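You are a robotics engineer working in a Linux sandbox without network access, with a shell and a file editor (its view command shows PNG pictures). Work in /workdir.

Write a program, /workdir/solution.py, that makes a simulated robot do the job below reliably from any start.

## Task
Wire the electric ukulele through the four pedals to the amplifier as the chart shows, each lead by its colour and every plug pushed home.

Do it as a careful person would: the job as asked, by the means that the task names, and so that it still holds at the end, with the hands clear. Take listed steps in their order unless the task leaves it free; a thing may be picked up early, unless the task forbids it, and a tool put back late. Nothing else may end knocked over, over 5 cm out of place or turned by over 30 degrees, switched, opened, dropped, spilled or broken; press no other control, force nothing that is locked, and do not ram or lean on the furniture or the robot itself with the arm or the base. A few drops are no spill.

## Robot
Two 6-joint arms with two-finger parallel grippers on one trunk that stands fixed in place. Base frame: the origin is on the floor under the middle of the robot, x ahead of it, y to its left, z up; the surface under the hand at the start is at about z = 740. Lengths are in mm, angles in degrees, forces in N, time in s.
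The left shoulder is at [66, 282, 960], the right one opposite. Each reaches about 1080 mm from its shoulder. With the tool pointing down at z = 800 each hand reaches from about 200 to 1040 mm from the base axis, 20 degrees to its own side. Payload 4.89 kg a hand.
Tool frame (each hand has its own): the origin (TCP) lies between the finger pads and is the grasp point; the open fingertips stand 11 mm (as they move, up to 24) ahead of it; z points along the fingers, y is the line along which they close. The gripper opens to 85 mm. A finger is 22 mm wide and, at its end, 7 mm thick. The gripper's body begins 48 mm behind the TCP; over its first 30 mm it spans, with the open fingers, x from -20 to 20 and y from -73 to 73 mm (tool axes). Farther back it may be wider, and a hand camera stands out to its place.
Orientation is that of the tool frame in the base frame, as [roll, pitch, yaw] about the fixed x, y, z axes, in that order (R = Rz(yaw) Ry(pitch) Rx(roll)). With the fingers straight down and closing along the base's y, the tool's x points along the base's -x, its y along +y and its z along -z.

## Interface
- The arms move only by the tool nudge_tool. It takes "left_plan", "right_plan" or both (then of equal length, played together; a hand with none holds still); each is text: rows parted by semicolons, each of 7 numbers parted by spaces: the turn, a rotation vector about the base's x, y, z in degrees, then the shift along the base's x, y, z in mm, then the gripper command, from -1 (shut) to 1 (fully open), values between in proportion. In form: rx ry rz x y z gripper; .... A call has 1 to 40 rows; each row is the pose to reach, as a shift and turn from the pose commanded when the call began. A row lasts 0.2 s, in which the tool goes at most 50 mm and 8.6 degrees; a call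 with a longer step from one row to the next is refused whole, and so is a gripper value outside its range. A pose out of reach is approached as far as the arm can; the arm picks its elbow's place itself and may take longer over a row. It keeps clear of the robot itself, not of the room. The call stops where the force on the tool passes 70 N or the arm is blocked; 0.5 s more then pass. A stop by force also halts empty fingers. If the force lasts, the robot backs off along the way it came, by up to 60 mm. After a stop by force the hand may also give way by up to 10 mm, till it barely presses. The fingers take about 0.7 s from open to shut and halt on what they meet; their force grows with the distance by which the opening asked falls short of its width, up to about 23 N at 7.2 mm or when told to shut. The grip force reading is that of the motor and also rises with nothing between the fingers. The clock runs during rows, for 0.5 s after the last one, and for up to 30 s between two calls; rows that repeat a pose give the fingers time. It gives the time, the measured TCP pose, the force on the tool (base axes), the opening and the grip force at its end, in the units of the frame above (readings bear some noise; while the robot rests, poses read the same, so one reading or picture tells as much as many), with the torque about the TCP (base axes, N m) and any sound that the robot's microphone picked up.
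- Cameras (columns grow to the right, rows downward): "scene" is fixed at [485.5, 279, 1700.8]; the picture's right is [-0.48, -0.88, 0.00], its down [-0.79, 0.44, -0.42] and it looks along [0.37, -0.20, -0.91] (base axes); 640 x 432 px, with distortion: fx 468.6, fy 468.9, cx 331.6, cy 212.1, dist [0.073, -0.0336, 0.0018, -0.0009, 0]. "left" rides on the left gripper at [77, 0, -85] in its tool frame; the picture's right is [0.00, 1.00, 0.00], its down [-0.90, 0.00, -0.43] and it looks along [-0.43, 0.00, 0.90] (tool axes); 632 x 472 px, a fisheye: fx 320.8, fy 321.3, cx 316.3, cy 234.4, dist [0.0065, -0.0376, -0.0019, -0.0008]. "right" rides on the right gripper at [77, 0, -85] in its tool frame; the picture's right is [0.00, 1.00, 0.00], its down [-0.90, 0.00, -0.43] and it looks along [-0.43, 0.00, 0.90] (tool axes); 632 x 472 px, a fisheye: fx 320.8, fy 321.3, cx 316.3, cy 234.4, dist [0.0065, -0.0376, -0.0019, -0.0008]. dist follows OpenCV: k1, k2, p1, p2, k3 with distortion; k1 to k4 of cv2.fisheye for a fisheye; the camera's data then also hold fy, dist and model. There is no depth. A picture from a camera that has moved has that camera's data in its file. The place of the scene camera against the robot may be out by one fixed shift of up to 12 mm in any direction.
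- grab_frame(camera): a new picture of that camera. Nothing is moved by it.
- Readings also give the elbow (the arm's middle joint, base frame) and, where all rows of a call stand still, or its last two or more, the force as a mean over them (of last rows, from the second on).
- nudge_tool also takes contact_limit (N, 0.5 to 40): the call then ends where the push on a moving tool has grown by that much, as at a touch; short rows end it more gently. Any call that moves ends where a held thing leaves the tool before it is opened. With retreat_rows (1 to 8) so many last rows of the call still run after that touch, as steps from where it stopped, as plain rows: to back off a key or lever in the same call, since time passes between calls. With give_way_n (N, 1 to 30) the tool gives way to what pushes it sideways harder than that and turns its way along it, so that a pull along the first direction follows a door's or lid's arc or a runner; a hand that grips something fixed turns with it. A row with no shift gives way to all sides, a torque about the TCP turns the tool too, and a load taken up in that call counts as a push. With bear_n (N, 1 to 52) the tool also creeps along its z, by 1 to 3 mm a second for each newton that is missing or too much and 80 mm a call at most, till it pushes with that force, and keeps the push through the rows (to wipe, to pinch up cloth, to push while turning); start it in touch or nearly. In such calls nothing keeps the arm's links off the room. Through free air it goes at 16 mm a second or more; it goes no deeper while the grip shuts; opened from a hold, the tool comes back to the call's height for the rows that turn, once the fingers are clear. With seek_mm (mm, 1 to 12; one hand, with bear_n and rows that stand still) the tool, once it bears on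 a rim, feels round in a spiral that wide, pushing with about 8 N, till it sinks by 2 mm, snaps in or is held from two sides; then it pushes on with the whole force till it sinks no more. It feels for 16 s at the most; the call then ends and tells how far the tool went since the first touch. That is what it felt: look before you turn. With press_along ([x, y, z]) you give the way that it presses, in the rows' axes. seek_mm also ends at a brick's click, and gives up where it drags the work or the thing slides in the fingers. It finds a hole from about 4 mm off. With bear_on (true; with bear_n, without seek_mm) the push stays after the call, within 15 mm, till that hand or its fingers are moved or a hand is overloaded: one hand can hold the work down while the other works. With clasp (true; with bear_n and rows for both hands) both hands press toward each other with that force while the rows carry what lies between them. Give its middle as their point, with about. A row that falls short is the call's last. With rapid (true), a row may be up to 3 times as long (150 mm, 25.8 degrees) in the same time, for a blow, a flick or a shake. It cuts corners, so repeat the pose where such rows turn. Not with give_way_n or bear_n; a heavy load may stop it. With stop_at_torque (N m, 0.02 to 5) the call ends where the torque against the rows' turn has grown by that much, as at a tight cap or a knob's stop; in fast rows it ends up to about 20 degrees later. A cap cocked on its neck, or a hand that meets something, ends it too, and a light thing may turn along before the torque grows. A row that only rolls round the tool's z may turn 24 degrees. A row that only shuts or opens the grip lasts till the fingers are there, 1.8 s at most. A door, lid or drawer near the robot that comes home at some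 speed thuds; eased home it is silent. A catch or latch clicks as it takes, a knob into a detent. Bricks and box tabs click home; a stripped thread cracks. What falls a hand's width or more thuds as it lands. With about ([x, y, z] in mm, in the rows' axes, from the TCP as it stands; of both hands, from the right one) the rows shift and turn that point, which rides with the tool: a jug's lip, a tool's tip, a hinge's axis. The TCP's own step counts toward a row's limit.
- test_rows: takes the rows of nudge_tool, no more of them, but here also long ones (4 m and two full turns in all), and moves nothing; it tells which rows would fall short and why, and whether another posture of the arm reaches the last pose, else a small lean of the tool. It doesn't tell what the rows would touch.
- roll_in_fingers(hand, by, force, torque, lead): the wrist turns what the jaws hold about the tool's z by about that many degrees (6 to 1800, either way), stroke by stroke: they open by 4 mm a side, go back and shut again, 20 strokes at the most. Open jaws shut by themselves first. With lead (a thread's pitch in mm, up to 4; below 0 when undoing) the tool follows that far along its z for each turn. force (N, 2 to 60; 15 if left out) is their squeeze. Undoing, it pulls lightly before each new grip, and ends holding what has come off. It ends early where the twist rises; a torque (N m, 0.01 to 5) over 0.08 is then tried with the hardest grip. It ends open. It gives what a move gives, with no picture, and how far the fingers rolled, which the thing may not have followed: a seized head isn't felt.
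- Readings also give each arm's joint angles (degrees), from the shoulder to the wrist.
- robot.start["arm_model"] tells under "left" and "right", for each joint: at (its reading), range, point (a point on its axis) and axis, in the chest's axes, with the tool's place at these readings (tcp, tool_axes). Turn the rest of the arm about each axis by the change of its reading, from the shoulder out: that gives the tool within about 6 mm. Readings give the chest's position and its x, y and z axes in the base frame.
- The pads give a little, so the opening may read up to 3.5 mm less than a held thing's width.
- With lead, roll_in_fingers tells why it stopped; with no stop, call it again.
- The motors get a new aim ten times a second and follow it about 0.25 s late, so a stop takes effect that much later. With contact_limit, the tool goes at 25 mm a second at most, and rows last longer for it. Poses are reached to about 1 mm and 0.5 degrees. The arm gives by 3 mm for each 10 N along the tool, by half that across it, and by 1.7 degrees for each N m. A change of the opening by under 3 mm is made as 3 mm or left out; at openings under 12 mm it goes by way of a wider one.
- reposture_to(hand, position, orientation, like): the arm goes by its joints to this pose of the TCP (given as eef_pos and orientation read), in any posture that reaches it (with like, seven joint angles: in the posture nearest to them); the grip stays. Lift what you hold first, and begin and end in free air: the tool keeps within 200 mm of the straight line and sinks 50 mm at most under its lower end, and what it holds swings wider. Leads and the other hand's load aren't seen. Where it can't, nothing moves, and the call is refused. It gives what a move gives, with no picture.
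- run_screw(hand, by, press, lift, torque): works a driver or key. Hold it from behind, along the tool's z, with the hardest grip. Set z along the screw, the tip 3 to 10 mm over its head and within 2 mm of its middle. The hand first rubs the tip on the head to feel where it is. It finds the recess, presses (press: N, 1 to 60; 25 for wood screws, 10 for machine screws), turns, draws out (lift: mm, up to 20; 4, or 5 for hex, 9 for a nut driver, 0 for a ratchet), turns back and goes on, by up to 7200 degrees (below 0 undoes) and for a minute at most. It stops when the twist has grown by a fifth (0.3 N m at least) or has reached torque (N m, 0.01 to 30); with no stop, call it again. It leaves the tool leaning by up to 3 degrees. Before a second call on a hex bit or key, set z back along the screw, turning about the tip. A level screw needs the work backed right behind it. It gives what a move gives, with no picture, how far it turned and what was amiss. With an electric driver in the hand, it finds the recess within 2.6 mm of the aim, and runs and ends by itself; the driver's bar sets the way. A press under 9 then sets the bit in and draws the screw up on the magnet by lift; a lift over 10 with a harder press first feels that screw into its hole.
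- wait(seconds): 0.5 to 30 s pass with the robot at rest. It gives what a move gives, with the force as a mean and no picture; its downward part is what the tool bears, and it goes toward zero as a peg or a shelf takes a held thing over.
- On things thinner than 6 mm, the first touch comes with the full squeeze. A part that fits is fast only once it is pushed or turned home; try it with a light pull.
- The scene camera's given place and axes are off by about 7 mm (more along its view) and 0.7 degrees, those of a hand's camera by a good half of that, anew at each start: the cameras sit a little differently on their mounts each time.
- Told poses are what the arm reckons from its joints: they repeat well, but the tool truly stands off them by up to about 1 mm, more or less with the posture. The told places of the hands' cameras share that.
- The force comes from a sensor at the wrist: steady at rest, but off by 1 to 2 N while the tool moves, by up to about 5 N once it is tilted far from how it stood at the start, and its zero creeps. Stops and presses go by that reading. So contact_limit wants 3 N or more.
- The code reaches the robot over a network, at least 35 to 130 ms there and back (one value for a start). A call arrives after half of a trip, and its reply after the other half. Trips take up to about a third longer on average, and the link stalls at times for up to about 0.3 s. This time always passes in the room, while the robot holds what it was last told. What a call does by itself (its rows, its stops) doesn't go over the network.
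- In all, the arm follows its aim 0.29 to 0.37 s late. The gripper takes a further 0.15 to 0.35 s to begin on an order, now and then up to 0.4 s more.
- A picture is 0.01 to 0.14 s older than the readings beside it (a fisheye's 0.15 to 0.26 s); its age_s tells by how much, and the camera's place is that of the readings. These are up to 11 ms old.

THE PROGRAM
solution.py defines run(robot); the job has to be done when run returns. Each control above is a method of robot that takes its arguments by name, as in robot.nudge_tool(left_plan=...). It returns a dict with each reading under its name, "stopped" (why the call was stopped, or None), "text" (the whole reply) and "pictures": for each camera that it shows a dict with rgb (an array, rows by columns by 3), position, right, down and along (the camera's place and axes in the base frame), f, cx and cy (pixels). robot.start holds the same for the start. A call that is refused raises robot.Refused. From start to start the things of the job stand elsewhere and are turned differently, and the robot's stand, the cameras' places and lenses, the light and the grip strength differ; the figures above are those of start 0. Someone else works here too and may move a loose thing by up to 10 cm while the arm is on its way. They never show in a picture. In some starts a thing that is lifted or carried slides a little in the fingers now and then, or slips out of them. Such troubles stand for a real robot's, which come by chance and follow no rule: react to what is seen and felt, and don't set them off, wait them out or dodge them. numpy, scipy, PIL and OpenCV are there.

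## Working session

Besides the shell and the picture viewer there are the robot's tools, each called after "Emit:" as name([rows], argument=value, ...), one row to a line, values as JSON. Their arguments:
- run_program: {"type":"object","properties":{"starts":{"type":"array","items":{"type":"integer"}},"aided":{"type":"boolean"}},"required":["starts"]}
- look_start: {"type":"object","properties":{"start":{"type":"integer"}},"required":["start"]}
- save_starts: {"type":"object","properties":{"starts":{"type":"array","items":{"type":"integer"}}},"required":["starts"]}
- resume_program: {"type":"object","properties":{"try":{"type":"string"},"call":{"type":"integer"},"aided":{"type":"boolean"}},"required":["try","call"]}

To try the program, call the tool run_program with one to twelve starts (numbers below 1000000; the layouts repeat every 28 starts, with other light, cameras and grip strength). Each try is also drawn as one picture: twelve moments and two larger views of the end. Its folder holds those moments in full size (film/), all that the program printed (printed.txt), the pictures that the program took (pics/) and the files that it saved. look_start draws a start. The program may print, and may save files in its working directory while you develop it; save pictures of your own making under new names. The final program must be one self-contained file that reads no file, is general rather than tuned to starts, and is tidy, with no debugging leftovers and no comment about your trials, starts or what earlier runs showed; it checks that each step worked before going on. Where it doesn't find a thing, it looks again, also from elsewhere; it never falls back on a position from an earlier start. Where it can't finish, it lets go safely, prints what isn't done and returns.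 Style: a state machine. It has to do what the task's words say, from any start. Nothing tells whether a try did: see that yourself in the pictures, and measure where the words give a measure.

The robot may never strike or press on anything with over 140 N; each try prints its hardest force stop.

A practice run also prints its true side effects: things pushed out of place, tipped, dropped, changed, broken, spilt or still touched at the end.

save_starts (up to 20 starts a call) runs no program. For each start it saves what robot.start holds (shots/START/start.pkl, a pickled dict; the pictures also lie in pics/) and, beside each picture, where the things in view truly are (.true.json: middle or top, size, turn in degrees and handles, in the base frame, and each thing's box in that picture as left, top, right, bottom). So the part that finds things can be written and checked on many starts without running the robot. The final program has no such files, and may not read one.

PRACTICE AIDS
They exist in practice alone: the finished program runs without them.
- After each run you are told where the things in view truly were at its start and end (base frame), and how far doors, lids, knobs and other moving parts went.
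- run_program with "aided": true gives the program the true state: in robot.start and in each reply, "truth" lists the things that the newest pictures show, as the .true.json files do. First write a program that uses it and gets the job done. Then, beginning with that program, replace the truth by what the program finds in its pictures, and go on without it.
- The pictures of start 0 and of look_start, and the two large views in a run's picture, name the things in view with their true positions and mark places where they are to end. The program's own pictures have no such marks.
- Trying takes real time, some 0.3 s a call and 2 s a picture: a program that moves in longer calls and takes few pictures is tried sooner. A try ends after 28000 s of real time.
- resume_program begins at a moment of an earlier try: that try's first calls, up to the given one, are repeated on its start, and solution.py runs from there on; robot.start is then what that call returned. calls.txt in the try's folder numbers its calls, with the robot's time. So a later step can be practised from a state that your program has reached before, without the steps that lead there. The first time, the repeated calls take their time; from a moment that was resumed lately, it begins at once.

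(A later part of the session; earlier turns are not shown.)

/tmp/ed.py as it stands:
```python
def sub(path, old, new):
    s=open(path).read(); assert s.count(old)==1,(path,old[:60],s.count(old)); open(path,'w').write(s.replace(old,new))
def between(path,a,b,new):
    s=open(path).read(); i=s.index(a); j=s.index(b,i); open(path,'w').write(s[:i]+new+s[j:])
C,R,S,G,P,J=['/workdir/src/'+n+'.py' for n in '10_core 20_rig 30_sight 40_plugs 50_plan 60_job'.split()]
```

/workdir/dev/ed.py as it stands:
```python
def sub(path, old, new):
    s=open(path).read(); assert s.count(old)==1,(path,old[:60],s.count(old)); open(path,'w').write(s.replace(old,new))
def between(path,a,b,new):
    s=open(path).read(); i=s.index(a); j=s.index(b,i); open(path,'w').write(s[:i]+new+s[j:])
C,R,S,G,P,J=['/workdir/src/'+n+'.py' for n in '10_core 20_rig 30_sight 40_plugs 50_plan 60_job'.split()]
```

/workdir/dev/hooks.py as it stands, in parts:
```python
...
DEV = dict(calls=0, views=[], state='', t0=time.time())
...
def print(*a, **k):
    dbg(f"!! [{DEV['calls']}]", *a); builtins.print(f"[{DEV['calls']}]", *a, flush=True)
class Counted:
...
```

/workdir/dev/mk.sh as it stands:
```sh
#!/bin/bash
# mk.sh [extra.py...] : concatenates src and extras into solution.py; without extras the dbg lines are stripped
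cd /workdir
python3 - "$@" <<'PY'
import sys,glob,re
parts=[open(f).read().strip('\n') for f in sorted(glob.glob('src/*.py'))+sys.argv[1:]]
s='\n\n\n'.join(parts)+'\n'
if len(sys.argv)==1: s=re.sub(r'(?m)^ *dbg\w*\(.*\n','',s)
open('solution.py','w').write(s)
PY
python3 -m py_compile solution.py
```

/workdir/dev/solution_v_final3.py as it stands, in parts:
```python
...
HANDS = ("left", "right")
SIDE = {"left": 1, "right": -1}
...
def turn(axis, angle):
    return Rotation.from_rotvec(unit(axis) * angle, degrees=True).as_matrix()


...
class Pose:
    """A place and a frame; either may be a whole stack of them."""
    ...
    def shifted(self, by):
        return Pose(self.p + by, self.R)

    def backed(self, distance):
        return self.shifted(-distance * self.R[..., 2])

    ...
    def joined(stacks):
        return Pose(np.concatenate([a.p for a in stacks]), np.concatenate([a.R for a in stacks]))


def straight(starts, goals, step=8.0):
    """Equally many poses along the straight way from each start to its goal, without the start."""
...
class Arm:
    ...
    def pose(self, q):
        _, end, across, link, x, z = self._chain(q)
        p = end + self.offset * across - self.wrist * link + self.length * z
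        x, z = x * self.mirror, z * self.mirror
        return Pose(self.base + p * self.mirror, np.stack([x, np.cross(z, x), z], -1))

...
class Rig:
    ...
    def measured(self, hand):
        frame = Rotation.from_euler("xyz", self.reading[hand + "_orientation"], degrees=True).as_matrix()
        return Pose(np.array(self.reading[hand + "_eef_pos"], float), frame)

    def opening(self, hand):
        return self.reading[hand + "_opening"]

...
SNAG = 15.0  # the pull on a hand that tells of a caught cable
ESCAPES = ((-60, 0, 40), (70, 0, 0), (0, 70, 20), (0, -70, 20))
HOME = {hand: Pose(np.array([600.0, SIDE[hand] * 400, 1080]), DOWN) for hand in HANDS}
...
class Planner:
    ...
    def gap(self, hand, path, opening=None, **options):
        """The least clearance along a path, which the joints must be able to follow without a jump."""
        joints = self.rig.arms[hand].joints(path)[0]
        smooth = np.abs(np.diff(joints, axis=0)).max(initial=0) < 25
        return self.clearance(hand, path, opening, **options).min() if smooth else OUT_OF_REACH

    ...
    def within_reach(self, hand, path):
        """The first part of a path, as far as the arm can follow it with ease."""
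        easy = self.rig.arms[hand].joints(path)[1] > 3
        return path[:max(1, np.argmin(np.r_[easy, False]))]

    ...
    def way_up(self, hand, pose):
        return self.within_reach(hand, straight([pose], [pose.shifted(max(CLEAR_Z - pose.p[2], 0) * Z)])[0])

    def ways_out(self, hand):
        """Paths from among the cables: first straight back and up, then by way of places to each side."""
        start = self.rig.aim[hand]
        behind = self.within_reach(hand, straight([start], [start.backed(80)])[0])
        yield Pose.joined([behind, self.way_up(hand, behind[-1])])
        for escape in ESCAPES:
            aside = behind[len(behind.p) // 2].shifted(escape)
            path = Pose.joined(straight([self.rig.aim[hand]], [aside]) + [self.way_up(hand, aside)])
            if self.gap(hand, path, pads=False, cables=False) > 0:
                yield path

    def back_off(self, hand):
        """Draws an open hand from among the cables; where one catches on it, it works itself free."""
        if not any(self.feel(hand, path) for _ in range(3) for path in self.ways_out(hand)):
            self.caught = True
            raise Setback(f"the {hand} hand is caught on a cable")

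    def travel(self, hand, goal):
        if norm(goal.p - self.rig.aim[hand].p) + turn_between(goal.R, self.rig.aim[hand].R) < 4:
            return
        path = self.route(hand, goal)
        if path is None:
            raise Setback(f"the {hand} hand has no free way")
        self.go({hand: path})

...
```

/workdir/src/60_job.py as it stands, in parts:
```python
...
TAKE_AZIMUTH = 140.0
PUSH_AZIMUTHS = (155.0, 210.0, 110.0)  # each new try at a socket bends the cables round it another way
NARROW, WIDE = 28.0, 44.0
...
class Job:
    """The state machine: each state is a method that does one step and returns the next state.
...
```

```bash
cd /workdir && cat > dev/e.py <<'EOF'
from ed import *
between(P, '    def ways_out(self, hand):', '    def back_off(self, hand):', '''    def ways_out(self, hand):
        """Paths from among the cables: straight back and up, with a roll that sheds a cable, and to each side."""
        start = self.rig.aim[hand]
        behind = self.within_reach(hand, straight([start], [start.backed(80)])[0])
        yield Pose.joined([behind, self.way_up(hand, behind[-1])])
        near = behind[len(behind.p) // 2]
        rolled = [Pose(near.p, near.R @ turn(Z, SIDE[hand] * roll)) for roll in ESCAPE_ROLLS]
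        for stops in [[near, pose, pose.backed(50)] for pose in rolled] + [[near.shifted(by)] for by in ESCAPE_SHIFTS]:
            legs = [straight([a], [b])[0] for a, b in zip([self.rig.aim[hand]] + stops, stops)]
            path = Pose.joined(legs + [self.way_up(hand, stops[-1])])
            if self.gap(hand, path, pads=False, cables=False) > 0:
                yield path

''')
sub(P, 'ESCAPES = ((-60, 0, 40), (70, 0, 0), (0, 70, 20), (0, -70, 20))', 'ESCAPE_ROLLS, ESCAPE_SHIFTS = (60, -60), ((-60, 0, 40), (70, 0, 0), (0, 70, 20), (0, -70, 20))')
sub(J, 'PUSH_AZIMUTHS = (155.0, 210.0, 110.0)', 'PUSH_AZIMUTHS = (155.0, 210.0, 110.0)')
EOF
dev/py e.py
cat > dev/x.py <<'EOF'
RESUME='/workdir/runs/053_start542/s/0244_insert.pkl'
def AT(job,name):
    rig,plan=job.rig,job.plan; hand='right'
    rig.aim={h:rig.measured(h) for h in HANDS}; rig.asked[hand]=NARROW
    job.held[hand]=None
    plan.back_off(hand); print('free',rig.aim[hand].p.round()); plan.travel(hand,HOME[hand])
    return False
EOF
dev/mk.sh dev/hooks.py dev/x.py; grep -n "" runs/041_start1/calls.txt | tail -32 | head -20; cat runs/041_start1/log.txt | cut -c1-150 | tail -28; ls runs/041_start1/s; grep -n "^\[2[0-9][0-9]\]\|^   \[2[23]" runs/033_start520/log.txt | head -20 | cut -c1-100
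```

```text
131:131 333.8 s grab_frame
132:132 335.8 s nudge_tool
133:133 343.6 s nudge_tool
134:134 345.6 s nudge_tool
135:135 354.7 s nudge_tool
136:136 360.0 s nudge_tool
137:137 365.8 s nudge_tool
138:138 365.9 s grab_frame
139:139 370.4 s nudge_tool
140:140 370.5 s grab_frame
141:141 372.0 s nudge_tool
142:142 372.1 s grab_frame
143:143 374.1 s nudge_tool
144:144 375.4 s nudge_tool
145:145 381.8 s nudge_tool
146:146 383.7 s nudge_tool
147:147 385.0 s nudge_tool
148:148 387.1 s nudge_tool
149:149 391.9 s nudge_tool
150:150 393.9 s nudge_tool
   true hanging ([815.0, -6.0, 966.0], 20) err [-0.3 -1.7 -0.9]
azimuth -100 180
moved [0.3 0.2 0.4] [818.3  -6.8 974.9] [-0.327 -0.068 -0.942]
closed right 14.0 [ 3.6 -0.7 16.3] [ 0.638 -0.003  0.77 ]
[126] t=295 real=214 insert red
hold [-1.3 -0.5  0.6] [ 0.7 -0.4 -1.1] 0.62 0.61
marks [(array([ 0.9, -0.8, -0. ]), np.float64(0.96))]
PUSHED red right -150 0 depth 29.6 snap [ 0.3 -0.3  4.8] [[-3.4, -0.6, -30.1]]
[136] t=360 real=278 insert red
relocated [705.1 435.8 776.5]
hold [-0.2 -0.8  0.4] [-1.2 -0.9  1.2] 0.58 0.57
marks [(array([ 0.6, -0.4, -0. ]), np.float64(0.98))]
PUSHED red left 150 0 depth 12.1 None [-1.5 -2.9  1.1] [[-2.6, 1.8, -13.0]]
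closed left 14.0 [ 3.8  0.  15.9] [ 0.645 -0.001  0.764]
   [149] snap stopped in row 21 (left hand): the force on the tool changed by as much as was asked; the commanded pose now lies on the row's line, as 
PRESSED 12.1 28.8 True [-1.4 -2.3  2.5]
   [151]  stopped in row 3 (left hand): the force on the tool changed by as much as was asked; the commanded pose now lies on the row's line, as far a
CAUGHT left [695. 442. 812.] [659. 463. 859.] [ 2.5 -4.7 -4.1]
   [153]  stopped in row 2 (left hand): the force on the tool changed by as much as was asked; the commanded pose now lies on the row's line, as far a
CAUGHT left [679. 448. 830.] [648. 450. 854.] [ 3.  -4.5 -3.7]
   [155]  stopped in row 4 (left hand): the force on the tool changed by as much as was asked; the commanded pose now lies on the row's line, as far a
CAUGHT left [674. 451. 841.] [743. 453. 887.] [-2.8 -6.5 -9.5]
   [157]  stopped in row 3 (left hand): the force on the tool changed by as much as was asked; the commanded pose now lies on the row's line, as far a
CAUGHT left [687. 461. 847.] [675. 515. 856.] [ 0.7 -5.6 -4.1]
   [159]  stopped in row 4 (left hand): the force on the tool changed by as much as was asked; the commanded pose now lies on the row's line, as far a
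CAUGHT left [683. 469. 852.] [674. 384. 883.] [  3.4  -2.1 -10. ]
[162] t=440 real=366 find white
!! [162] END time 440.2 real 366
0102_insert.pkl
0103_slacken.pkl
0105_take.pkl
0126_insert.pkl
0136_insert.pkl
0162_find.pkl
94:[203] t=551 real=631 dangle red
95:[207] t=563 real=648 take red
100:[218] t=581 real=670 insert red
104:   [228]  stopped in row 1 (right hand): the force on the tool changed by as much as was asked; 
106:   [230]  stopped in row 1 (right hand): the force on the tool changed by as much as was asked; 
108:   [232]  stopped in row 1 (right hand): the force on the tool changed by as much as was asked; 
110:   [234]  stopped in row 2 (right hand): the force on the tool changed by as much as was asked; 
112:   [236]  stopped in row 1 (right hand): the force on the tool changed by as much as was asked; 
115:[237] t=619 real=745 insert red
129:[261] t=681 real=857 find blue
132:[262] t=682 real=860 find blue
136:[266] t=692 real=868 pick_up blue
140:[276] t=741 real=919 take blue
144:[281] t=753 real=926 find blue
148:[285] t=763 real=934 pick_up blue
152:[295] t=815 real=991 take blue
```

Emit:
resume_program(try="053_start542", call=268, aided=true)

```text
start 542: the program ran to its end; ended at 882 s after 4 calls; force stops 0; side effects: none; picture: runs/059_start542/film.png
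truly, at the start (base frame, mm): red lead middle [972.0, -52.0, 743.0]; red plug middle [855.0, -66.0, 747.0], turned -74.0 degrees; red plug middle [872.0, -114.0, 747.0], turned -69.0 degrees; yellow lead middle [1009.0, 247.0, 743.0]; yellow plug middle [893.0, 234.0, 747.0], turned -71.0 degrees; yellow plug middle [909.0, 186.0, 747.0], turned -71.0 degrees; green lead middle [1006.0, -163.0, 743.0]; green plug middle [889.0, -172.0, 747.0], turned -74.0 degrees; green plug middle [903.0, -220.0, 747.0], turned -74.0 degrees; blue lead middle [1009.0, 126.0, 743.0]; blue plug middle [892.0, 126.0, 747.0], turned -77.0 degrees; blue plug middle [903.0, 77.0, 747.0], turned -77.0 degrees; white lead middle [965.0, 22.0, 743.0]; white plug middle [848.0, 39.0, 747.0], turned -89.0 degrees; white plug middle [852.0, -11.0, 747.0], turned -83.0 degrees; practice amplifier middle [773.0, -356.0, 795.0], turned -75.0 degrees
truly, at the end (base frame, mm): red lead middle [746.0, 297.0, 895.0]; red plug middle [763.0, 233.0, 796.0], turned -54.0 degrees; red plug middle [778.0, 344.0, 782.0], turned 137.0 degrees; yellow lead middle [1009.0, 247.0, 743.0]; yellow plug middle [893.0, 234.0, 747.0], turned -71.0 degrees; yellow plug middle [909.0, 186.0, 747.0], turned -71.0 degrees; green lead middle [1005.0, -164.0, 743.0]; green plug middle [887.0, -173.0, 747.0], turned -75.0 degrees; green plug middle [902.0, -220.0, 747.0], turned -73.0 degrees; blue lead middle [717.0, -57.0, 868.0]; blue plug middle [763.0, 47.0, 796.0], turned 18.0 degrees; blue plug middle [763.0, -157.0, 797.0], turned -141.0 degrees; white lead middle [751.0, -251.0, 923.0]; white plug middle [763.0, -213.0, 796.0], turned -3.0 degrees; white plug middle [796.0, -315.0, 844.0], turned -124.0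 degrees; practice amplifier middle [773.0, -356.0, 795.0], turned -75.0 degrees
[247] free [ 679. -127. 1000.]
[248] END time 882.5 real 14
```

```bash
cd /workdir && cat > dev/x.py <<'EOF'
RESUME='/workdir/runs/041_start1/s/0136_insert.pkl'
def AT(job,name):
    rig,plan=job.rig,job.plan; hand='left'
    rig.aim={h:rig.measured(h) for h in HANDS}; rig.asked[hand]=NARROW
    job.held[hand]=None
    plan.back_off(hand); print('free',rig.aim[hand].p.round()); plan.travel(hand,HOME[hand])
    return False
EOF
dev/mk.sh dev/hooks.py dev/x.py
```

```text
(no output)
```

Emit:
resume_program(try="041_start1", call=150, aided=true)

```text
start 1: the program ran to its end; ended at 415 s after 4 calls; force stops 0; side effects: none; picture: runs/060_start1/film.png
truly, at the start (base frame, mm): red lead middle [972.0, 21.0, 743.0]; red plug middle [854.0, 29.0, 747.0], turned -82.0 degrees; red plug middle [862.0, -20.0, 747.0], turned -82.0 degrees; yellow lead middle [982.0, 336.0, 743.0]; yellow plug middle [865.0, 327.0, 747.0], turned -73.0 degrees; yellow plug middle [879.0, 279.0, 747.0], turned -73.0 degrees; green lead middle [919.0, -108.0, 743.0]; green plug middle [806.0, -75.0, 747.0], turned -94.0 degrees; green plug middle [803.0, -125.0, 747.0], turned -94.0 degrees; blue lead middle [933.0, 235.0, 743.0]; blue plug middle [816.0, 229.0, 747.0], turned -75.0 degrees; blue plug middle [829.0, 181.0, 747.0], turned -75.0 degrees; white lead middle [930.0, 125.0, 743.0]; white plug middle [812.0, 135.0, 747.0], turned -83.0 degrees; white plug middle [819.0, 86.0, 747.0], turned -83.0 degrees; electric ukulele middle [924.0, 469.0, 763.0], turned 175.0 degrees
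truly, at the end (base frame, mm): red lead middle [654.0, 412.0, 858.0]; red plug middle [703.0, 438.0, 782.0], turned 10.0 degrees; red plug middle [713.0, 333.0, 796.0], turned -12.0 degrees; yellow lead middle [982.0, 336.0, 743.0]; yellow plug middle [865.0, 327.0, 747.0], turned -73.0 degrees; yellow plug middle [879.0, 279.0, 747.0], turned -73.0 degrees; green lead middle [919.0, -108.0, 743.0]; green plug middle [806.0, -75.0, 747.0], turned -94.0 degrees; green plug middle [803.0, -125.0, 747.0], turned -94.0 degrees; blue lead middle [933.0, 235.0, 743.0]; blue plug middle [816.0, 229.0, 747.0], turned -75.0 degrees; blue plug middle [829.0, 181.0, 747.0], turned -75.0 degrees; white lead middle [930.0, 125.0, 743.0]; white plug middle [812.0, 135.0, 747.0], turned -83.0 degrees; white plug middle [819.0, 86.0, 747.0], turned -83.0 degrees; practice amplifier middle [735.0, -241.0, 795.0], turned -65.0 degrees
[139] free [ 645.  471. 1000.]
[140] END time 414.6 real 322
```

```bash
cd /workdir && cat runs/060*/log.txt | cut -c1-150
```

```text
[136] t=0 real=306 insert red
   [137]  stopped in row 3 (left hand): the force on the tool changed by as much as was asked; the commanded pose now lies on the row's line, as far a
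CAUGHT left [695. 442. 811.] [662. 461. 862.] [ 3.2 -5.3 -4.6]
!! [139] free [ 645.  471. 1000.]
!! [140] END time 414.6 real 322
```

```bash
cd /workdir && ls runs/033_start520/s | sed -n 12,20p; cat > dev/x.py <<'EOF'
def run(robot):
    r=Counted(robot); job=Job(r); DEV['job']=job
    rig,plan=job.rig,job.plan; hand='right'
    rig.asked[hand]=NARROW
    if rig.opening('left')<20: rig.asked['left']=0
    print(rig.opening('left'),rig.opening('right'))
    plan.back_off(hand); print('free',rig.aim[hand].p.round()); plan.travel(hand,HOME[hand])
EOF
dev/mk.sh dev/hooks.py dev/x.py; sed -n 224,229p runs/033_start520/calls.txt
```

```text
0119_insert.pkl
0129_insert.pkl
0140_find.pkl
0143_pick_up.pkl
0153_take.pkl
0165_dangle.pkl
0169_take.pkl
0174_find.pkl
0179_pick_up.pkl
224 593.6 s nudge_tool
225 595.0 s nudge_tool
226 599.9 s nudge_tool
227 602.0 s nudge_tool
228 603.7 s nudge_tool
229 605.0 s nudge_tool
```

Emit:
resume_program(try="033_start520", call=227, aided=true)

```text
start 520: the program ran to its end; ended at 636 s after 14 calls; force stops 0; side effects: red patch a is still touched; picture: runs/061_start520/film.png
truly, at the start (base frame, mm): red lead middle [936.0, -161.0, 743.0]; red plug middle [819.0, -169.0, 747.0], turned -74.0 degrees; red plug middle [833.0, -217.0, 747.0], turned -74.0 degrees; yellow lead middle [997.0, 103.0, 743.0]; yellow plug middle [884.0, 136.0, 747.0], turned -97.0 degrees; yellow plug middle [880.0, 87.0, 747.0], turned -92.0 degrees; green lead middle [996.0, -291.0, 743.0]; green plug middle [881.0, -264.0, 747.0], turned -91.0 degrees; green plug middle [880.0, -314.0, 747.0], turned -91.0 degrees; blue lead middle [933.0, 40.0, 743.0]; blue plug middle [816.0, 34.0, 747.0], turned -75.0 degrees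; blue plug middle [829.0, -14.0, 747.0], turned -75.0 degrees; white lead middle [943.0, -64.0, 743.0]; white plug middle [825.0, -70.0, 747.0], turned -75.0 degrees; white plug middle [838.0, -118.0, 747.0], turned -75.0 degrees; practice amplifier middle [691.0, -447.0, 795.0], turned -83.0 degrees
truly, at the end (base frame, mm): red lead middle [708.0, 168.0, 926.0]; red plug middle [746.0, 288.0, 916.0], turned -106.0 degrees; red plug middle [713.0, 133.0, 796.0], turned -144.0 degrees; yellow lead middle [997.0, 103.0, 743.0]; yellow plug middle [884.0, 136.0, 747.0], turned -97.0 degrees; yellow plug middle [880.0, 87.0, 747.0], turned -92.0 degrees; green lead middle [996.0, -291.0, 743.0]; green plug middle [881.0, -264.0, 747.0], turned -91.0 degrees; green plug middle [880.0, -314.0, 747.0], turned -91.0 degrees; blue lead middle [930.0, 42.0, 743.0]; blue plug middle [815.0, 36.0, 747.0], turned -76.0 degrees; blue plug middle [820.0, 4.0, 747.0], turned -84.0 degrees; white lead middle [695.0, -338.0, 921.0]; white plug middle [713.0, -313.0, 796.0], turned -56.0 degrees; white plug middle [720.0, -409.0, 844.0], turned 168.0 degrees; electric ukulele middle [902.0, 309.0, 763.0], turned -177.0 degrees
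[0] 14.4 27.9
[13] free [680.  43. 991.]
```

```bash
cd /workdir && cat runs/061*/log.txt | cut -c1-150
```

```text
!! [0] 14.4 27.9
   [1]  stopped in row 1 (right hand): the force on the tool changed by as much as was asked; the commanded pose now lies on the row's line, as far al
CAUGHT right [704. 128. 824.] [703. 127. 820.] [ 2.3  4.5 -5.8]
   [3]  stopped in row 1 (right hand): the force on the tool changed by as much as was asked; the commanded pose now lies on the row's line, as far al
CAUGHT right [700. 126. 828.] [698. 126. 822.] [ 3.5  6.3 -7.7]
   [5]  stopped in row 1 (right hand): the force on the tool changed by as much as was asked; the commanded pose now lies on the row's line, as far al
CAUGHT right [696. 125. 831.] [696. 126. 826.] [ 3.2  6.2 -6.7]
   [7]  stopped in row 1 (right hand): the force on the tool changed by as much as was asked; the commanded pose now lies on the row's line, as far al
CAUGHT right [690. 125. 834.] [685. 126. 828.] [ 3.1  5.4 -9.2]
   [9]  stopped in row 2 (right hand): the force on the tool changed by as much as was asked; the commanded pose now lies on the row's line, as far al
CAUGHT right [698. 125. 834.] [717. 125. 838.] [ 0.3  7.3 -5.3]
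   [11]  stopped in row 2 (right hand): the force on the tool changed by as much as was asked; the commanded pose now lies on the row's line, as far a
CAUGHT right [709. 129. 841.] [701. 144. 860.] [2.4 0.3 4. ]
!! [13] free [680.  43. 991.]
```

```bash
cd /workdir && dev/mk.sh && awk 'length>120' solution.py; grep -c dbg solution.py; cp solution.py dev/solution_v_final4.py; md5sum solution.py; (cd dev && timeout 500 ./py fake.py 0.08 8 2>&1 | tail -15)
```

```text
0
9078833f29b80603544a3ecffd405cd1  solution.py
4 insert: * the tool
1 insert: the * hand has missed the C plug
1 insert: the C plug has slipped in the * hand
8 inspect
47 pick_up
1 pick_up: * the tool
1 pick_up: no C plug is seen where a hand can take it
4 pick_up: the * hand has missed the C plug
102 take
5 take: the * hand cannot get to the hanging C plug
9 take: the * hand has missed the C plug
57 touch insert
1 unplug
Counter({'dangle': 362, 'insert': 258, 'unplug': 223})
Counter({"('azimuth', np.int64(140))": 45, "('azimuth', np.int64(-140))": 42, "('azimuth', np.int64(-100))": 2, "('azimuth', np.int64(-160))": 2, "('azimuth', np.int64(100))": 2, "('azimuth', np.int64(-60))": 1, "('azimuth', np.int64(160))": 1, "('azimuth', np.int64(-120))": 1, "('azimuth', np.int64(180))": 1})
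```

Emit:
run_program(starts=[2033,2062,2091,2120,2149,2179,2208,2237,2266,2295,2311,2346])

```text
start 2033: the program ran to its end; ended at 1166 s after 373 calls; force stops 0; side effects: none; picture: runs/062_start2033/film.png
truly, at the start (base frame, mm): red lead middle [951.0, -221.0, 743.0]; red plug middle [847.0, -165.0, 747.0], turned -106.0 degrees; red plug middle [833.0, -213.0, 747.0], turned -106.0 degrees; yellow lead middle [941.0, 119.0, 743.0]; yellow plug middle [829.0, 154.0, 747.0], turned -95.0 degrees; yellow plug middle [824.0, 105.0, 747.0], turned -95.0 degrees; green lead middle [934.0, -355.0, 743.0]; green plug middle [836.0, -289.0, 747.0], turned -112.0 degrees; green plug middle [817.0, -335.0, 747.0], turned -112.0 degrees; blue lead middle [920.0, -35.0, 743.0]; blue plug middle [829.0, 39.0, 747.0], turned -117.0 degrees; blue plug middle [806.0, -6.0, 747.0], turned -117.0 degrees; white lead middle [951.0, -91.0, 745.0]; white plug middle [835.0, -67.0, 747.0], turned -94.0 degrees; white plug middle [836.0, -113.0, 747.0], turned -91.0 degrees; practice amplifier middle [754.0, -452.0, 795.0], turned -64.0 degrees
truly, at the end (base frame, mm): red lead middle [681.0, 183.0, 897.0]; red plug middle [692.0, 229.0, 782.0], turned -55.0 degrees; red plug middle [713.0, 133.0, 796.0], turned 161.0 degrees; yellow lead middle [743.0, -16.0, 872.0]; yellow plug middle [713.0, -127.0, 796.0], turned -129.0 degrees; yellow plug middle [713.0, 77.0, 796.0], turned 53.0 degrees; green lead middle [758.0, -97.0, 867.0]; green plug middle [713.0, -183.0, 796.0], turned 113.0 degrees; green plug middle [713.0, 3.0, 796.0], turned -23.0 degrees; blue lead middle [676.0, -154.0, 838.0]; blue plug middle [713.0, -53.0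, 796.0], turned 28.0 degrees; blue plug middle [713.0, -257.0, 796.0], turned -169.0 degrees; white lead middle [728.0, -337.0, 924.0]; white plug middle [713.0, -313.0, 796.0], turned -62.0 degrees; white plug middle [768.0, -408.0, 844.0], turned 167.0 degrees; practice amplifier middle [754.0, -452.0, 795.0], turned -64.0 degrees
All leads are wired.

start 2062: the program ran to its end; ended at 1140 s after 362 calls; force stops 0; side effects: none; picture: runs/062_start2062/film.png
truly, at the start (base frame, mm): red lead middle [924.0, -123.0, 743.0]; red plug middle [816.0, -73.0, 747.0], turned -103.0 degrees; red plug middle [807.0, -123.0, 747.0], turned -102.0 degrees; yellow lead middle [913.0, 227.0, 743.0]; yellow plug middle [795.0, 225.0, 747.0], turned -76.0 degrees; yellow plug middle [807.0, 176.0, 747.0], turned -76.0 degrees; green lead middle [972.0, -184.0, 745.0]; green plug middle [854.0, -175.0, 747.0], turned -86.0 degrees; green plug middle [861.0, -221.0, 747.0], turned -83.0 degrees; blue lead middle [948.0, 117.0, 743.0]; blue plug middle [831.0, 127.0, 747.0], turned -83.0 degrees; blue plug middle [837.0, 77.0, 747.0], turned -83.0 degrees; white lead middle [922.0, 8.0, 743.0]; white plug middle [806.0, 26.0, 747.0], turned -87.0 degrees; white plug middle [809.0, -24.0, 747.0], turned -87.0 degrees; practice amplifier middle [739.0, -342.0, 795.0], turned -80.0 degrees
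truly, at the end (base frame, mm): red lead middle [692.0, 295.0, 896.0]; red plug middle [709.0, 343.0, 782.0], turned -55.0 degrees; red plug middle [713.0, 233.0, 796.0], turned 161.0 degrees; yellow lead middle [746.0, 84.0, 870.0]; yellow plug middle [713.0, -27.0, 796.0], turned -131.0 degrees; yellow plug middle [713.0, 177.0, 796.0], turned 64.0 degrees; green lead middle [759.0, 2.0, 864.0]; green plug middle [713.0, -83.0, 796.0], turned 110.0 degrees; green plug middle [713.0, 103.0, 796.0], turned -20.0 degrees; blue lead middle [672.0, -54.0, 839.0]; blue plug middle [713.0, 47.0, 796.0], turned 19.0 degrees; blue plug middle [713.0, -157.0, 796.0], turned -166.0 degrees; white lead middle [705.0, -253.0, 921.0]; white plug middle [713.0, -213.0, 796.0], turned 19.0 degrees; white plug middle [765.0, -303.0, 844.0], turned -124.0 degrees; practice amplifier middle [739.0, -342.0, 795.0], turned -80.0 degrees
All leads are wired.

start 2091: the program ran to its end; ended at 1152 s after 366 calls; force stops 0; side effects: none; picture: runs/062_start2091/film.png
truly, at the start (base frame, mm): red lead middle [955.0, -159.0, 743.0]; red plug middle [837.0, -162.0, 747.0], turned -77.0 degrees; red plug middle [849.0, -210.0, 747.0], turned -77.0 degrees; yellow lead middle [916.0, 114.0, 743.0]; yellow plug middle [801.0, 135.0, 747.0], turned -88.0 degrees; yellow plug middle [803.0, 85.0, 747.0], turned -88.0 degrees; green lead middle [946.0, -242.0, 743.0]; green plug middle [830.0, -263.0, 747.0], turned -68.0 degrees; green plug middle [849.0, -309.0, 747.0], turned -68.0 degrees; blue lead middle [915.0, 1.0, 743.0]; blue plug middle [800.0, 23.0, 747.0], turned -89.0 degrees; blue plug middle [801.0, -27.0, 747.0], turned -89.0 degrees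; white lead middle [963.0, -66.0, 743.0]; white plug middle [845.0, -67.0, 747.0], turned -77.0 degrees; white plug middle [856.0, -116.0, 747.0], turned -77.0 degrees; practice amplifier middle [710.0, -468.0, 795.0], turned -85.0 degrees
truly, at the end (base frame, mm): red lead middle [683.0, 184.0, 898.0]; red plug middle [691.0, 231.0, 782.0], turned -55.0 degrees; red plug middle [713.0, 133.0, 796.0], turned 160.0 degrees; yellow lead middle [745.0, -15.0, 871.0]; yellow plug middle [713.0, -127.0, 796.0], turned -127.0 degrees; yellow plug middle [713.0, 77.0, 796.0], turned 65.0 degrees; green lead middle [689.0, -83.0, 890.0]; green plug middle [713.0, 3.0, 796.0], turned -15.0 degrees; green plug middle [713.0, -183.0, 796.0], turned 120.0 degrees; blue lead middle [677.0, -146.0, 849.0]; blue plug middle [713.0, -53.0, 796.0], turned -55.0 degrees; blue plug middle [713.0, -257.0, 796.0], turned 119.0 degrees; white lead middle [708.0, -351.0, 922.0]; white plug middle [713.0, -313.0, 796.0], turned -55.0 degrees; white plug middle [740.0, -431.0, 844.0], turned 160.0 degrees; practice amplifier middle [710.0, -468.0, 795.0], turned -85.0 degrees
All leads are wired.

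start 2120: the program ran to its end; ended at 1154 s after 370 calls; force stops 0; side effects: none; picture: runs/062_start2120/film.png
truly, at the start (base frame, mm): red lead middle [953.0, -86.0, 743.0]; red plug middle [840.0, -49.0, 747.0], turned -96.0 degrees; red plug middle [835.0, -99.0, 747.0], turned -96.0 degrees; yellow lead middle [998.0, 244.0, 743.0]; yellow plug middle [882.0, 229.0, 747.0], turned -70.0 degrees; yellow plug middle [899.0, 182.0, 747.0], turned -70.0 degrees; green lead middle [949.0, -241.0, 743.0]; green plug middle [848.0, -179.0, 747.0], turned -110.0 degrees; green plug middle [832.0, -226.0, 747.0], turned -110.0 degrees; blue lead middle [925.0, 111.0, 744.0]; blue plug middle [820.0, 164.0, 747.0], turned -105.0 degrees; blue plug middle [808.0, 116.0, 747.0], turned -103.0 degrees; white lead middle [937.0, 64.0, 744.0]; white plug middle [820.0, 52.0, 747.0], turned -76.0 degrees; white plug middle [836.0, 3.0, 747.0], turned -68.0 degrees; electric ukulele middle [928.0, 372.0, 763.0], turned 175.0 degrees
truly, at the end (base frame, mm): red lead middle [693.0, 290.0, 898.0]; red plug middle [709.0, 339.0, 782.0], turned -58.0 degrees; red plug middle [713.0, 233.0, 796.0], turned 163.0 degrees; yellow lead middle [675.0, 72.0, 852.0]; yellow plug middle [713.0, 177.0, 796.0], turned 56.0 degrees; yellow plug middle [713.0, -27.0, 796.0], turned -134.0 degrees; green lead middle [686.0, 17.0, 887.0]; green plug middle [713.0, 103.0, 796.0], turned -1.0 degrees; green plug middle [713.0, -83.0, 796.0], turned 109.0 degrees; blue lead middle [755.0, -50.0, 871.0]; blue plug middle [713.0, 47.0, 796.0], turned -154.0 degrees; blue plug middle [713.0, -157.0, 796.0], turned -10.0 degrees; white lead middle [681.0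, -267.0, 909.0]; white plug middle [713.0, -213.0, 796.0], turned 20.0 degrees; white plug middle [733.0, -334.0, 844.0], turned -126.0 degrees; practice amplifier middle [704.0, -371.0, 795.0], turned -84.0 degrees
All leads are wired.

start 2149: the program ran to its end; ended at 1183 s after 385 calls; force stops 0; side effects: none; picture: runs/062_start2149/film.png
truly, at the start (base frame, mm): red lead middle [961.0, -69.0, 743.0]; red plug middle [843.0, -66.0, 747.0], turned -79.0 degrees; red plug middle [852.0, -115.0, 747.0], turned -79.0 degrees; yellow lead middle [969.0, 238.0, 743.0]; yellow plug middle [851.0, 247.0, 747.0], turned -82.0 degrees; yellow plug middle [859.0, 197.0, 747.0], turned -82.0 degrees; green lead middle [922.0, -222.0, 743.0]; green plug middle [813.0, -176.0, 747.0], turned -101.0 degrees; green plug middle [804.0, -225.0, 747.0], turned -101.0 degrees; blue lead middle [971.0, 82.0, 744.0]; blue plug middle [866.0, 138.0, 747.0], turned -106.0 degrees; blue plug middle [853.0, 88.0, 747.0], turned -104.0 degrees; white lead middle [926.0, 47.0, 743.0]; white plug middle [807.0, 31.0, 747.0], turned -70.0 degrees; white plug middle [828.0, -15.0, 747.0], turned -75.0 degrees; practice amplifier middle [722.0, -350.0, 795.0], turned -100.0 degrees
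truly, at the end (base frame, mm): red lead middle [666.0, 285.0, 893.0]; red plug middle [672.0, 341.0, 782.0], turned -56.0 degrees; red plug middle [713.0, 233.0, 796.0], turned 160.0 degrees; yellow lead middle [744.0, 85.0, 873.0]; yellow plug middle [713.0, -27.0, 796.0], turned -128.0 degrees; yellow plug middle [713.0, 177.0, 796.0], turned 66.0 degrees; green lead middle [686.0, 17.0, 887.0]; green plug middle [713.0, 103.0, 796.0], turned -8.0 degrees; green plug middle [713.0, -83.0, 796.0], turned 115.0 degrees; blue lead middle [675.0, -54.0, 841.0]; blue plug middle [713.0, 47.0, 796.0], turned 20.0 degrees; blue plug middle [713.0, -157.0, 796.0], turned -166.0 degrees; white lead middle [705.0, -260.0, 920.0]; white plug middle [713.0, -213.0, 796.0], turned 16.0 degrees; white plug middle [760.0, -322.0, 844.0], turned -122.0 degrees; practice amplifier middle [722.0, -350.0, 795.0], turned -100.0 degrees
All leads are wired.

start 2179: the program ran to its end; ended at 1237 s after 402 calls; force stops 0; side effects: none; picture: runs/062_start2179/film.png
truly, at the start (base frame, mm): red lead middle [942.0, -138.0, 746.0]; red plug middle [828.0, -129.0, 747.0], turned 80.0 degrees; red plug middle [840.0, -178.0, 748.0], turned 119.0 degrees; yellow lead middle [941.0, 194.0, 743.0]; yellow plug middle [824.0, 205.0, 747.0], turned -83.0 degrees; yellow plug middle [830.0, 155.0, 747.0], turned -83.0 degrees; green lead middle [910.0, -231.0, 743.0]; green plug middle [797.0, -264.0, 747.0], turned -62.0 degrees; green plug middle [820.0, -308.0, 747.0], turned -62.0 degrees; blue lead middle [975.0, 52.0, 743.0]; blue plug middle [883.0, 75.0, 747.0], turned -112.0 degrees; blue plug middle [865.0, 28.0, 747.0], turned -112.0 degrees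; white lead middle [928.0, -41.0, 743.0]; white plug middle [813.0, -15.0, 747.0], turned -90.0 degrees; white plug middle [812.0, -65.0, 747.0], turned -91.0 degrees; practice amplifier middle [668.0, -402.0, 795.0], turned -77.0 degrees
truly, at the end (base frame, mm): red lead middle [784.0, 205.0, 793.0]; red plug middle [761.0, 286.0, 783.0], turned 159.0 degrees; red plug middle [713.0, 183.0, 796.0], turned -31.0 degrees; yellow lead middle [680.0, 24.0, 848.0]; yellow plug middle [713.0, -77.0, 796.0], turned 43.0 degrees; yellow plug middle [713.0, 127.0, 796.0], turned -65.0 degrees; green lead middle [689.0, -34.0, 889.0]; green plug middle [713.0, 53.0, 796.0], turned -10.0 degrees; green plug middle [713.0, -133.0, 796.0], turned 116.0 degrees; blue lead middle [689.0, -105.0, 829.0]; blue plug middle [713.0, -3.0, 796.0], turned 42.0 degrees; blue plug middle [713.0, -207.0, 796.0], turned -158.0 degrees; white lead middle [667.0, -283.0, 908.0]; white plug middle [713.0, -263.0, 796.0], turned -57.0 degrees; white plug middle [693.0, -361.0, 844.0], turned 165.0 degrees; practice amplifier middle [668.0, -402.0, 795.0], turned -77.0 degrees
pick_up: the left hand has missed the yellow plug
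All leads are wired.

start 2208: the program ran to its end; ended at 1180 s after 369 calls; force stops 0; side effects: none; picture: runs/062_start2208/film.png
truly, at the start (base frame, mm): red lead middle [929.0, -220.0, 743.0]; red plug middle [820.0, -180.0, 747.0], turned -101.0 degrees; red plug middle [810.0, -229.0, 747.0], turned -101.0 degrees; yellow lead middle [968.0, 88.0, 743.0]; yellow plug middle [856.0, 125.0, 747.0], turned -96.0 degrees; yellow plug middle [851.0, 75.0, 747.0], turned -96.0 degrees; green lead middle [1015.0, -298.0, 743.0]; green plug middle [908.0, -249.0, 747.0], turned -103.0 degrees; green plug middle [897.0, -297.0, 747.0], turned -103.0 degrees; blue lead middle [936.0, -7.0, 743.0]; blue plug middle [824.0, 28.0, 747.0], turned -95.0 degrees; blue plug middle [820.0, -22.0, 747.0], turned -95.0 degrees; white lead middle [926.0, -117.0, 743.0]; white plug middle [819.0, -68.0, 747.0], turned -102.0 degrees; white plug middle [808.0, -117.0, 747.0], turned -102.0 degrees; practice amplifier middle [685.0, -477.0, 795.0], turned -61.0 degrees
truly, at the end (base frame, mm): red lead middle [703.0, 197.0, 896.0]; red plug middle [729.0, 249.0, 782.0], turned -48.0 degrees; red plug middle [713.0, 133.0, 796.0], turned 152.0 degrees; yellow lead middle [677.0, -29.0, 852.0]; yellow plug middle [713.0, 77.0, 796.0], turned 65.0 degrees; yellow plug middle [713.0, -127.0, 796.0], turned -140.0 degrees; green lead middle [688.0, -83.0, 888.0]; green plug middle [713.0, 3.0, 796.0], turned -11.0 degrees; green plug middle [713.0, -183.0, 796.0], turned 116.0 degrees; blue lead middle [674.0, -153.0, 840.0]; blue plug middle [713.0, -53.0, 796.0], turned 20.0 degrees; blue plug middle [713.0, -257.0, 796.0], turned -165.0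 degrees; white lead middle [680.0, -345.0, 916.0]; white plug middle [713.0, -313.0, 796.0], turned -52.0 degrees; white plug middle [697.0, -431.0, 844.0], turned 160.0 degrees; practice amplifier middle [685.0, -477.0, 795.0], turned -61.0 degrees
All leads are wired.

start 2237: the program ran to its end; ended at 1221 s after 402 calls; force stops 0; side effects: none; picture: runs/062_start2237/film.png
truly, at the start (base frame, mm): red lead middle [916.0, -3.0, 744.0]; red plug middle [802.0, 29.0, 747.0], turned -94.0 degrees; red plug middle [800.0, -20.0, 747.0], turned -92.0 degrees; yellow lead middle [983.0, 347.0, 743.0]; yellow plug middle [867.0, 331.0, 747.0], turned -70.0 degrees; yellow plug middle [884.0, 284.0, 747.0], turned -70.0 degrees; green lead middle [965.0, -51.0, 744.0]; green plug middle [854.0, -89.0, 747.0], turned -60.0 degrees; green plug middle [880.0, -133.0, 747.0], turned -58.0 degrees; blue lead middle [929.0, 208.0, 743.0]; blue plug middle [812.0, 223.0, 747.0], turned -85.0 degrees; blue plug middle [817.0, 173.0, 747.0], turned -85.0 degrees; white lead middle [937.0, 103.0, 743.0]; white plug middle [820.0, 123.0, 747.0], turned -87.0 degrees; white plug middle [823.0, 73.0, 747.0], turned -87.0 degrees; practice amplifier middle [709.0, -275.0, 795.0], turned -73.0 degrees
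truly, at the end (base frame, mm): red lead middle [700.0, 393.0, 890.0]; red plug middle [745.0, 448.0, 782.0], turned 23.0 degrees; red plug middle [713.0, 333.0, 796.0], turned -104.0 degrees; yellow lead middle [677.0, 171.0, 852.0]; yellow plug middle [713.0, 277.0, 796.0], turned 64.0 degrees; yellow plug middle [713.0, 73.0, 796.0], turned -136.0 degrees; green lead middle [762.0, 103.0, 864.0]; green plug middle [713.0, 203.0, 796.0], turned -179.0 degrees; green plug middle [713.0, 17.0, 796.0], turned -73.0 degrees; blue lead middle [671.0, 45.0, 840.0]; blue plug middle [713.0, 147.0, 796.0], turned 19.0 degrees; blue plug middle [713.0, -57.0, 796.0], turned -169.0 degrees; white lead middle [676.0, -172.0, 906.0]; white plug middle [713.0, -113.0, 796.0], turned 17.0 degrees; white plug middle [731.0, -233.0, 844.0], turned -78.0 degrees; practice amplifier middle [709.0, -275.0, 795.0], turned -73.0 degrees
All leads are wired.

start 2266: the program ran to its end; ended at 1163 s after 367 calls; force stops 0; side effects: none; picture: runs/062_start2266/film.png
truly, at the start (base frame, mm): red lead middle [948.0, -92.0, 743.0]; red plug middle [835.0, -59.0, 747.0], turned -94.0 degrees; red plug middle [831.0, -109.0, 747.0], turned -94.0 degrees; yellow lead middle [922.0, 189.0, 743.0]; yellow plug middle [812.0, 231.0, 747.0], turned -98.0 degrees; yellow plug middle [805.0, 181.0, 747.0], turned -98.0 degrees; green lead middle [968.0, -189.0, 743.0]; green plug middle [859.0, -162.0, 747.0], turned -90.0 degrees; green plug middle [859.0, -212.0, 747.0], turned -90.0 degrees; blue lead middle [963.0, 105.0, 743.0]; blue plug middle [849.0, 123.0, 747.0], turned -89.0 degrees; blue plug middle [849.0, 73.0, 747.0], turned -89.0 degrees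; white lead middle [912.0, -13.0, 743.0]; white plug middle [802.0, 29.0, 747.0], turned -99.0 degrees; white plug middle [794.0, -20.0, 747.0], turned -99.0 degrees; electric ukulele middle [919.0, 375.0, 763.0], turned 173.0 degrees
truly, at the end (base frame, mm): red lead middle [684.0, 294.0, 896.0]; red plug middle [698.0, 349.0, 782.0], turned -57.0 degrees; red plug middle [713.0, 233.0, 796.0], turned 163.0 degrees; yellow lead middle [744.0, 85.0, 872.0]; yellow plug middle [713.0, -27.0, 796.0], turned -125.0 degrees; yellow plug middle [713.0, 177.0, 796.0], turned 64.0 degrees; green lead middle [679.0, 26.0, 881.0]; green plug middle [713.0, 103.0, 796.0], turned -18.0 degrees; green plug middle [713.0, -83.0, 796.0], turned 101.0 degrees; blue lead middle [665.0, -61.0, 843.0]; blue plug middle [713.0, 47.0, 796.0], turned 22.0 degrees; blue plug middle [713.0, -157.0, 796.0], turned -167.0 degrees; white lead middle [664.0, -256.0, 909.0]; white plug middle [713.0, -213.0, 796.0], turned 20.0 degrees; white plug middle [693.0, -332.0, 844.0], turned -124.0 degrees; practice amplifier middle [664.0, -370.0, 795.0], turned -84.0 degrees
All leads are wired.

start 2295: the program ran to its end; ended at 1160 s after 364 calls; force stops 0; side effects: none; picture: runs/062_start2295/film.png
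truly, at the start (base frame, mm): red lead middle [981.0, -109.0, 743.0]; red plug middle [867.0, -70.0, 747.0], turned -102.0 degrees; red plug middle [867.0, -115.0, 747.0], turned -100.0 degrees; yellow lead middle [992.0, 255.0, 743.0]; yellow plug middle [882.0, 215.0, 747.0], turned -58.0 degrees; yellow plug middle [908.0, 173.0, 747.0], turned -58.0 degrees; green lead middle [962.0, -184.0, 743.0]; green plug middle [845.0, -171.0, 747.0], turned -86.0 degrees; green plug middle [848.0, -209.0, 747.0], turned -89.0 degrees; blue lead middle [923.0, 143.0, 743.0]; blue plug middle [804.0, 154.0, 747.0], turned -79.0 degrees; blue plug middle [814.0, 104.0, 747.0], turned -79.0 degrees; white lead middle [930.0, -2.0, 743.0]; white plug middle [817.0, 29.0, 747.0], turned -93.0 degrees; white plug middle [814.0, -21.0, 747.0], turned -93.0 degrees; practice amplifier middle [687.0, -354.0, 795.0], turned -87.0 degrees
truly, at the end (base frame, mm): red lead middle [704.0, 287.0, 900.0]; red plug middle [722.0, 325.0, 782.0], turned -54.0 degrees; red plug middle [713.0, 233.0, 796.0], turned 156.0 degrees; yellow lead middle [676.0, 71.0, 852.0]; yellow plug middle [713.0, 177.0, 796.0], turned 58.0 degrees; yellow plug middle [713.0, -27.0, 796.0], turned -136.0 degrees; green lead middle [689.0, 17.0, 890.0]; green plug middle [713.0, 103.0, 796.0], turned -14.0 degrees; green plug middle [713.0, -83.0, 796.0], turned 120.0 degrees; blue lead middle [676.0, -53.0, 841.0]; blue plug middle [713.0, 47.0, 796.0], turned 24.0 degrees; blue plug middle [713.0, -157.0, 796.0], turned -159.0 degrees; white lead middle [681.0, -251.0, 916.0]; white plug middle [713.0, -213.0, 796.0], turned 20.0 degrees; white plug middle [719.0, -319.0, 844.0], turned -124.0 degrees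; practice amplifier middle [687.0, -354.0, 795.0], turned -87.0 degrees
All leads are wired.

start 2311: the program ran to its end; ended at 1373 s after 424 calls; force stops 0; side effects: none; picture: runs/062_start2311/film.png
truly, at the start (base frame, mm): red lead middle [966.0, -98.0, 743.0]; red plug middle [877.0, -19.0, 747.0], turned -120.0 degrees; red plug middle [853.0, -64.0, 747.0], turned -118.0 degrees; yellow lead middle [984.0, 307.0, 743.0]; yellow plug middle [871.0, 275.0, 747.0], turned -62.0 degrees; yellow plug middle [894.0, 231.0, 747.0], turned -62.0 degrees; green lead middle [963.0, -149.0, 745.0]; green plug middle [849.0, -117.0, 747.0], turned -97.0 degrees; green plug middle [847.0, -171.0, 747.0], turned -91.0 degrees; blue lead middle [987.0, 116.0, 748.0]; blue plug middle [876.0, 176.0, 747.0], turned -111.0 degrees; blue plug middle [878.0, 115.0, 747.0], turned -107.0 degrees; white lead middle [950.0, 99.0, 746.0]; white plug middle [841.0, 101.0, 748.0], turned 82.0 degrees; white plug middle [837.0, 69.0, 747.0], turned 107.0 degrees; electric ukulele middle [913.0, 434.0, 763.0], turned 175.0 degrees
truly, at the end (base frame, mm): red lead middle [680.0, 345.0, 895.0]; red plug middle [694.0, 402.0, 782.0], turned -56.0 degrees; red plug middle [713.0, 283.0, 796.0], turned 159.0 degrees; yellow lead middle [675.0, 122.0, 851.0]; yellow plug middle [713.0, 227.0, 796.0], turned 56.0 degrees; yellow plug middle [713.0, 23.0, 796.0], turned -133.0 degrees; green lead middle [689.0, 66.0, 890.0]; green plug middle [713.0, 153.0, 796.0], turned -19.0 degrees; green plug middle [713.0, -33.0, 796.0], turned 125.0 degrees; blue lead middle [741.0, -16.0, 836.0]; blue plug middle [713.0, 97.0, 796.0], turned 89.0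 degrees; blue plug middle [713.0, -107.0, 796.0], turned 16.0 degrees; white lead middle [760.0, -219.0, 855.0]; white plug middle [713.0, -163.0, 796.0], turned 140.0 degrees; white plug middle [715.0, -262.0, 844.0], turned -124.0 degrees; practice amplifier middle [681.0, -295.0, 795.0], turned -92.0 degrees
dangle: a hand is held back
insert: the left hand has missed the blue plug
All leads are wired.

start 2346: the program ran to its end; ended at 1157 s after 365 calls; force stops 0; side effects: none; picture: runs/062_start2346/film.png
truly, at the start (base frame, mm): red lead middle [938.0, -190.0, 743.0]; red plug middle [826.0, -151.0, 747.0], turned -97.0 degrees; red plug middle [820.0, -200.0, 747.0], turned -97.0 degrees; yellow lead middle [954.0, 107.0, 743.0]; yellow plug middle [840.0, 142.0, 747.0], turned -96.0 degrees; yellow plug middle [840.0, 93.0, 747.0], turned -94.0 degrees; green lead middle [950.0, -323.0, 743.0]; green plug middle [857.0, -250.0, 747.0], turned -116.0 degrees; green plug middle [835.0, -295.0, 747.0], turned -116.0 degrees; blue lead middle [975.0, 31.0, 743.0]; blue plug middle [861.0, 46.0, 747.0], turned -82.0 degrees; blue plug middle [862.0, -17.0, 747.0], turned -78.0 degrees; white lead middle [927.0, -90.0, 743.0]; white plug middle [812.0, -65.0, 747.0], turned -90.0 degrees; white plug middle [812.0, -115.0, 747.0], turned -90.0 degrees; practice amplifier middle [659.0, -445.0, 795.0], turned -95.0 degrees
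truly, at the end (base frame, mm): red lead middle [664.0, 187.0, 891.0]; red plug middle [673.0, 244.0, 782.0], turned -52.0 degrees; red plug middle [713.0, 133.0, 796.0], turned 157.0 degrees; yellow lead middle [675.0, -29.0, 851.0]; yellow plug middle [713.0, 77.0, 796.0], turned 55.0 degrees; yellow plug middle [713.0, -127.0, 796.0], turned -131.0 degrees; green lead middle [689.0, -83.0, 890.0]; green plug middle [713.0, 3.0, 796.0], turned -27.0 degrees; green plug middle [713.0, -183.0, 796.0], turned 124.0 degrees; blue lead middle [674.0, -155.0, 840.0]; blue plug middle [713.0, -53.0, 796.0], turned 26.0 degrees; blue plug middle [713.0, -257.0, 796.0], turned -167.0 degrees; white lead middle [674.0, -335.0, 913.0]; white plug middle [713.0, -313.0, 796.0], turned -57.0 degrees; white plug middle [695.0, -414.0, 844.0], turned 161.0 degrees; practice amplifier middle [659.0, -445.0, 795.0], turned -95.0 degrees
All leads are wired.
```

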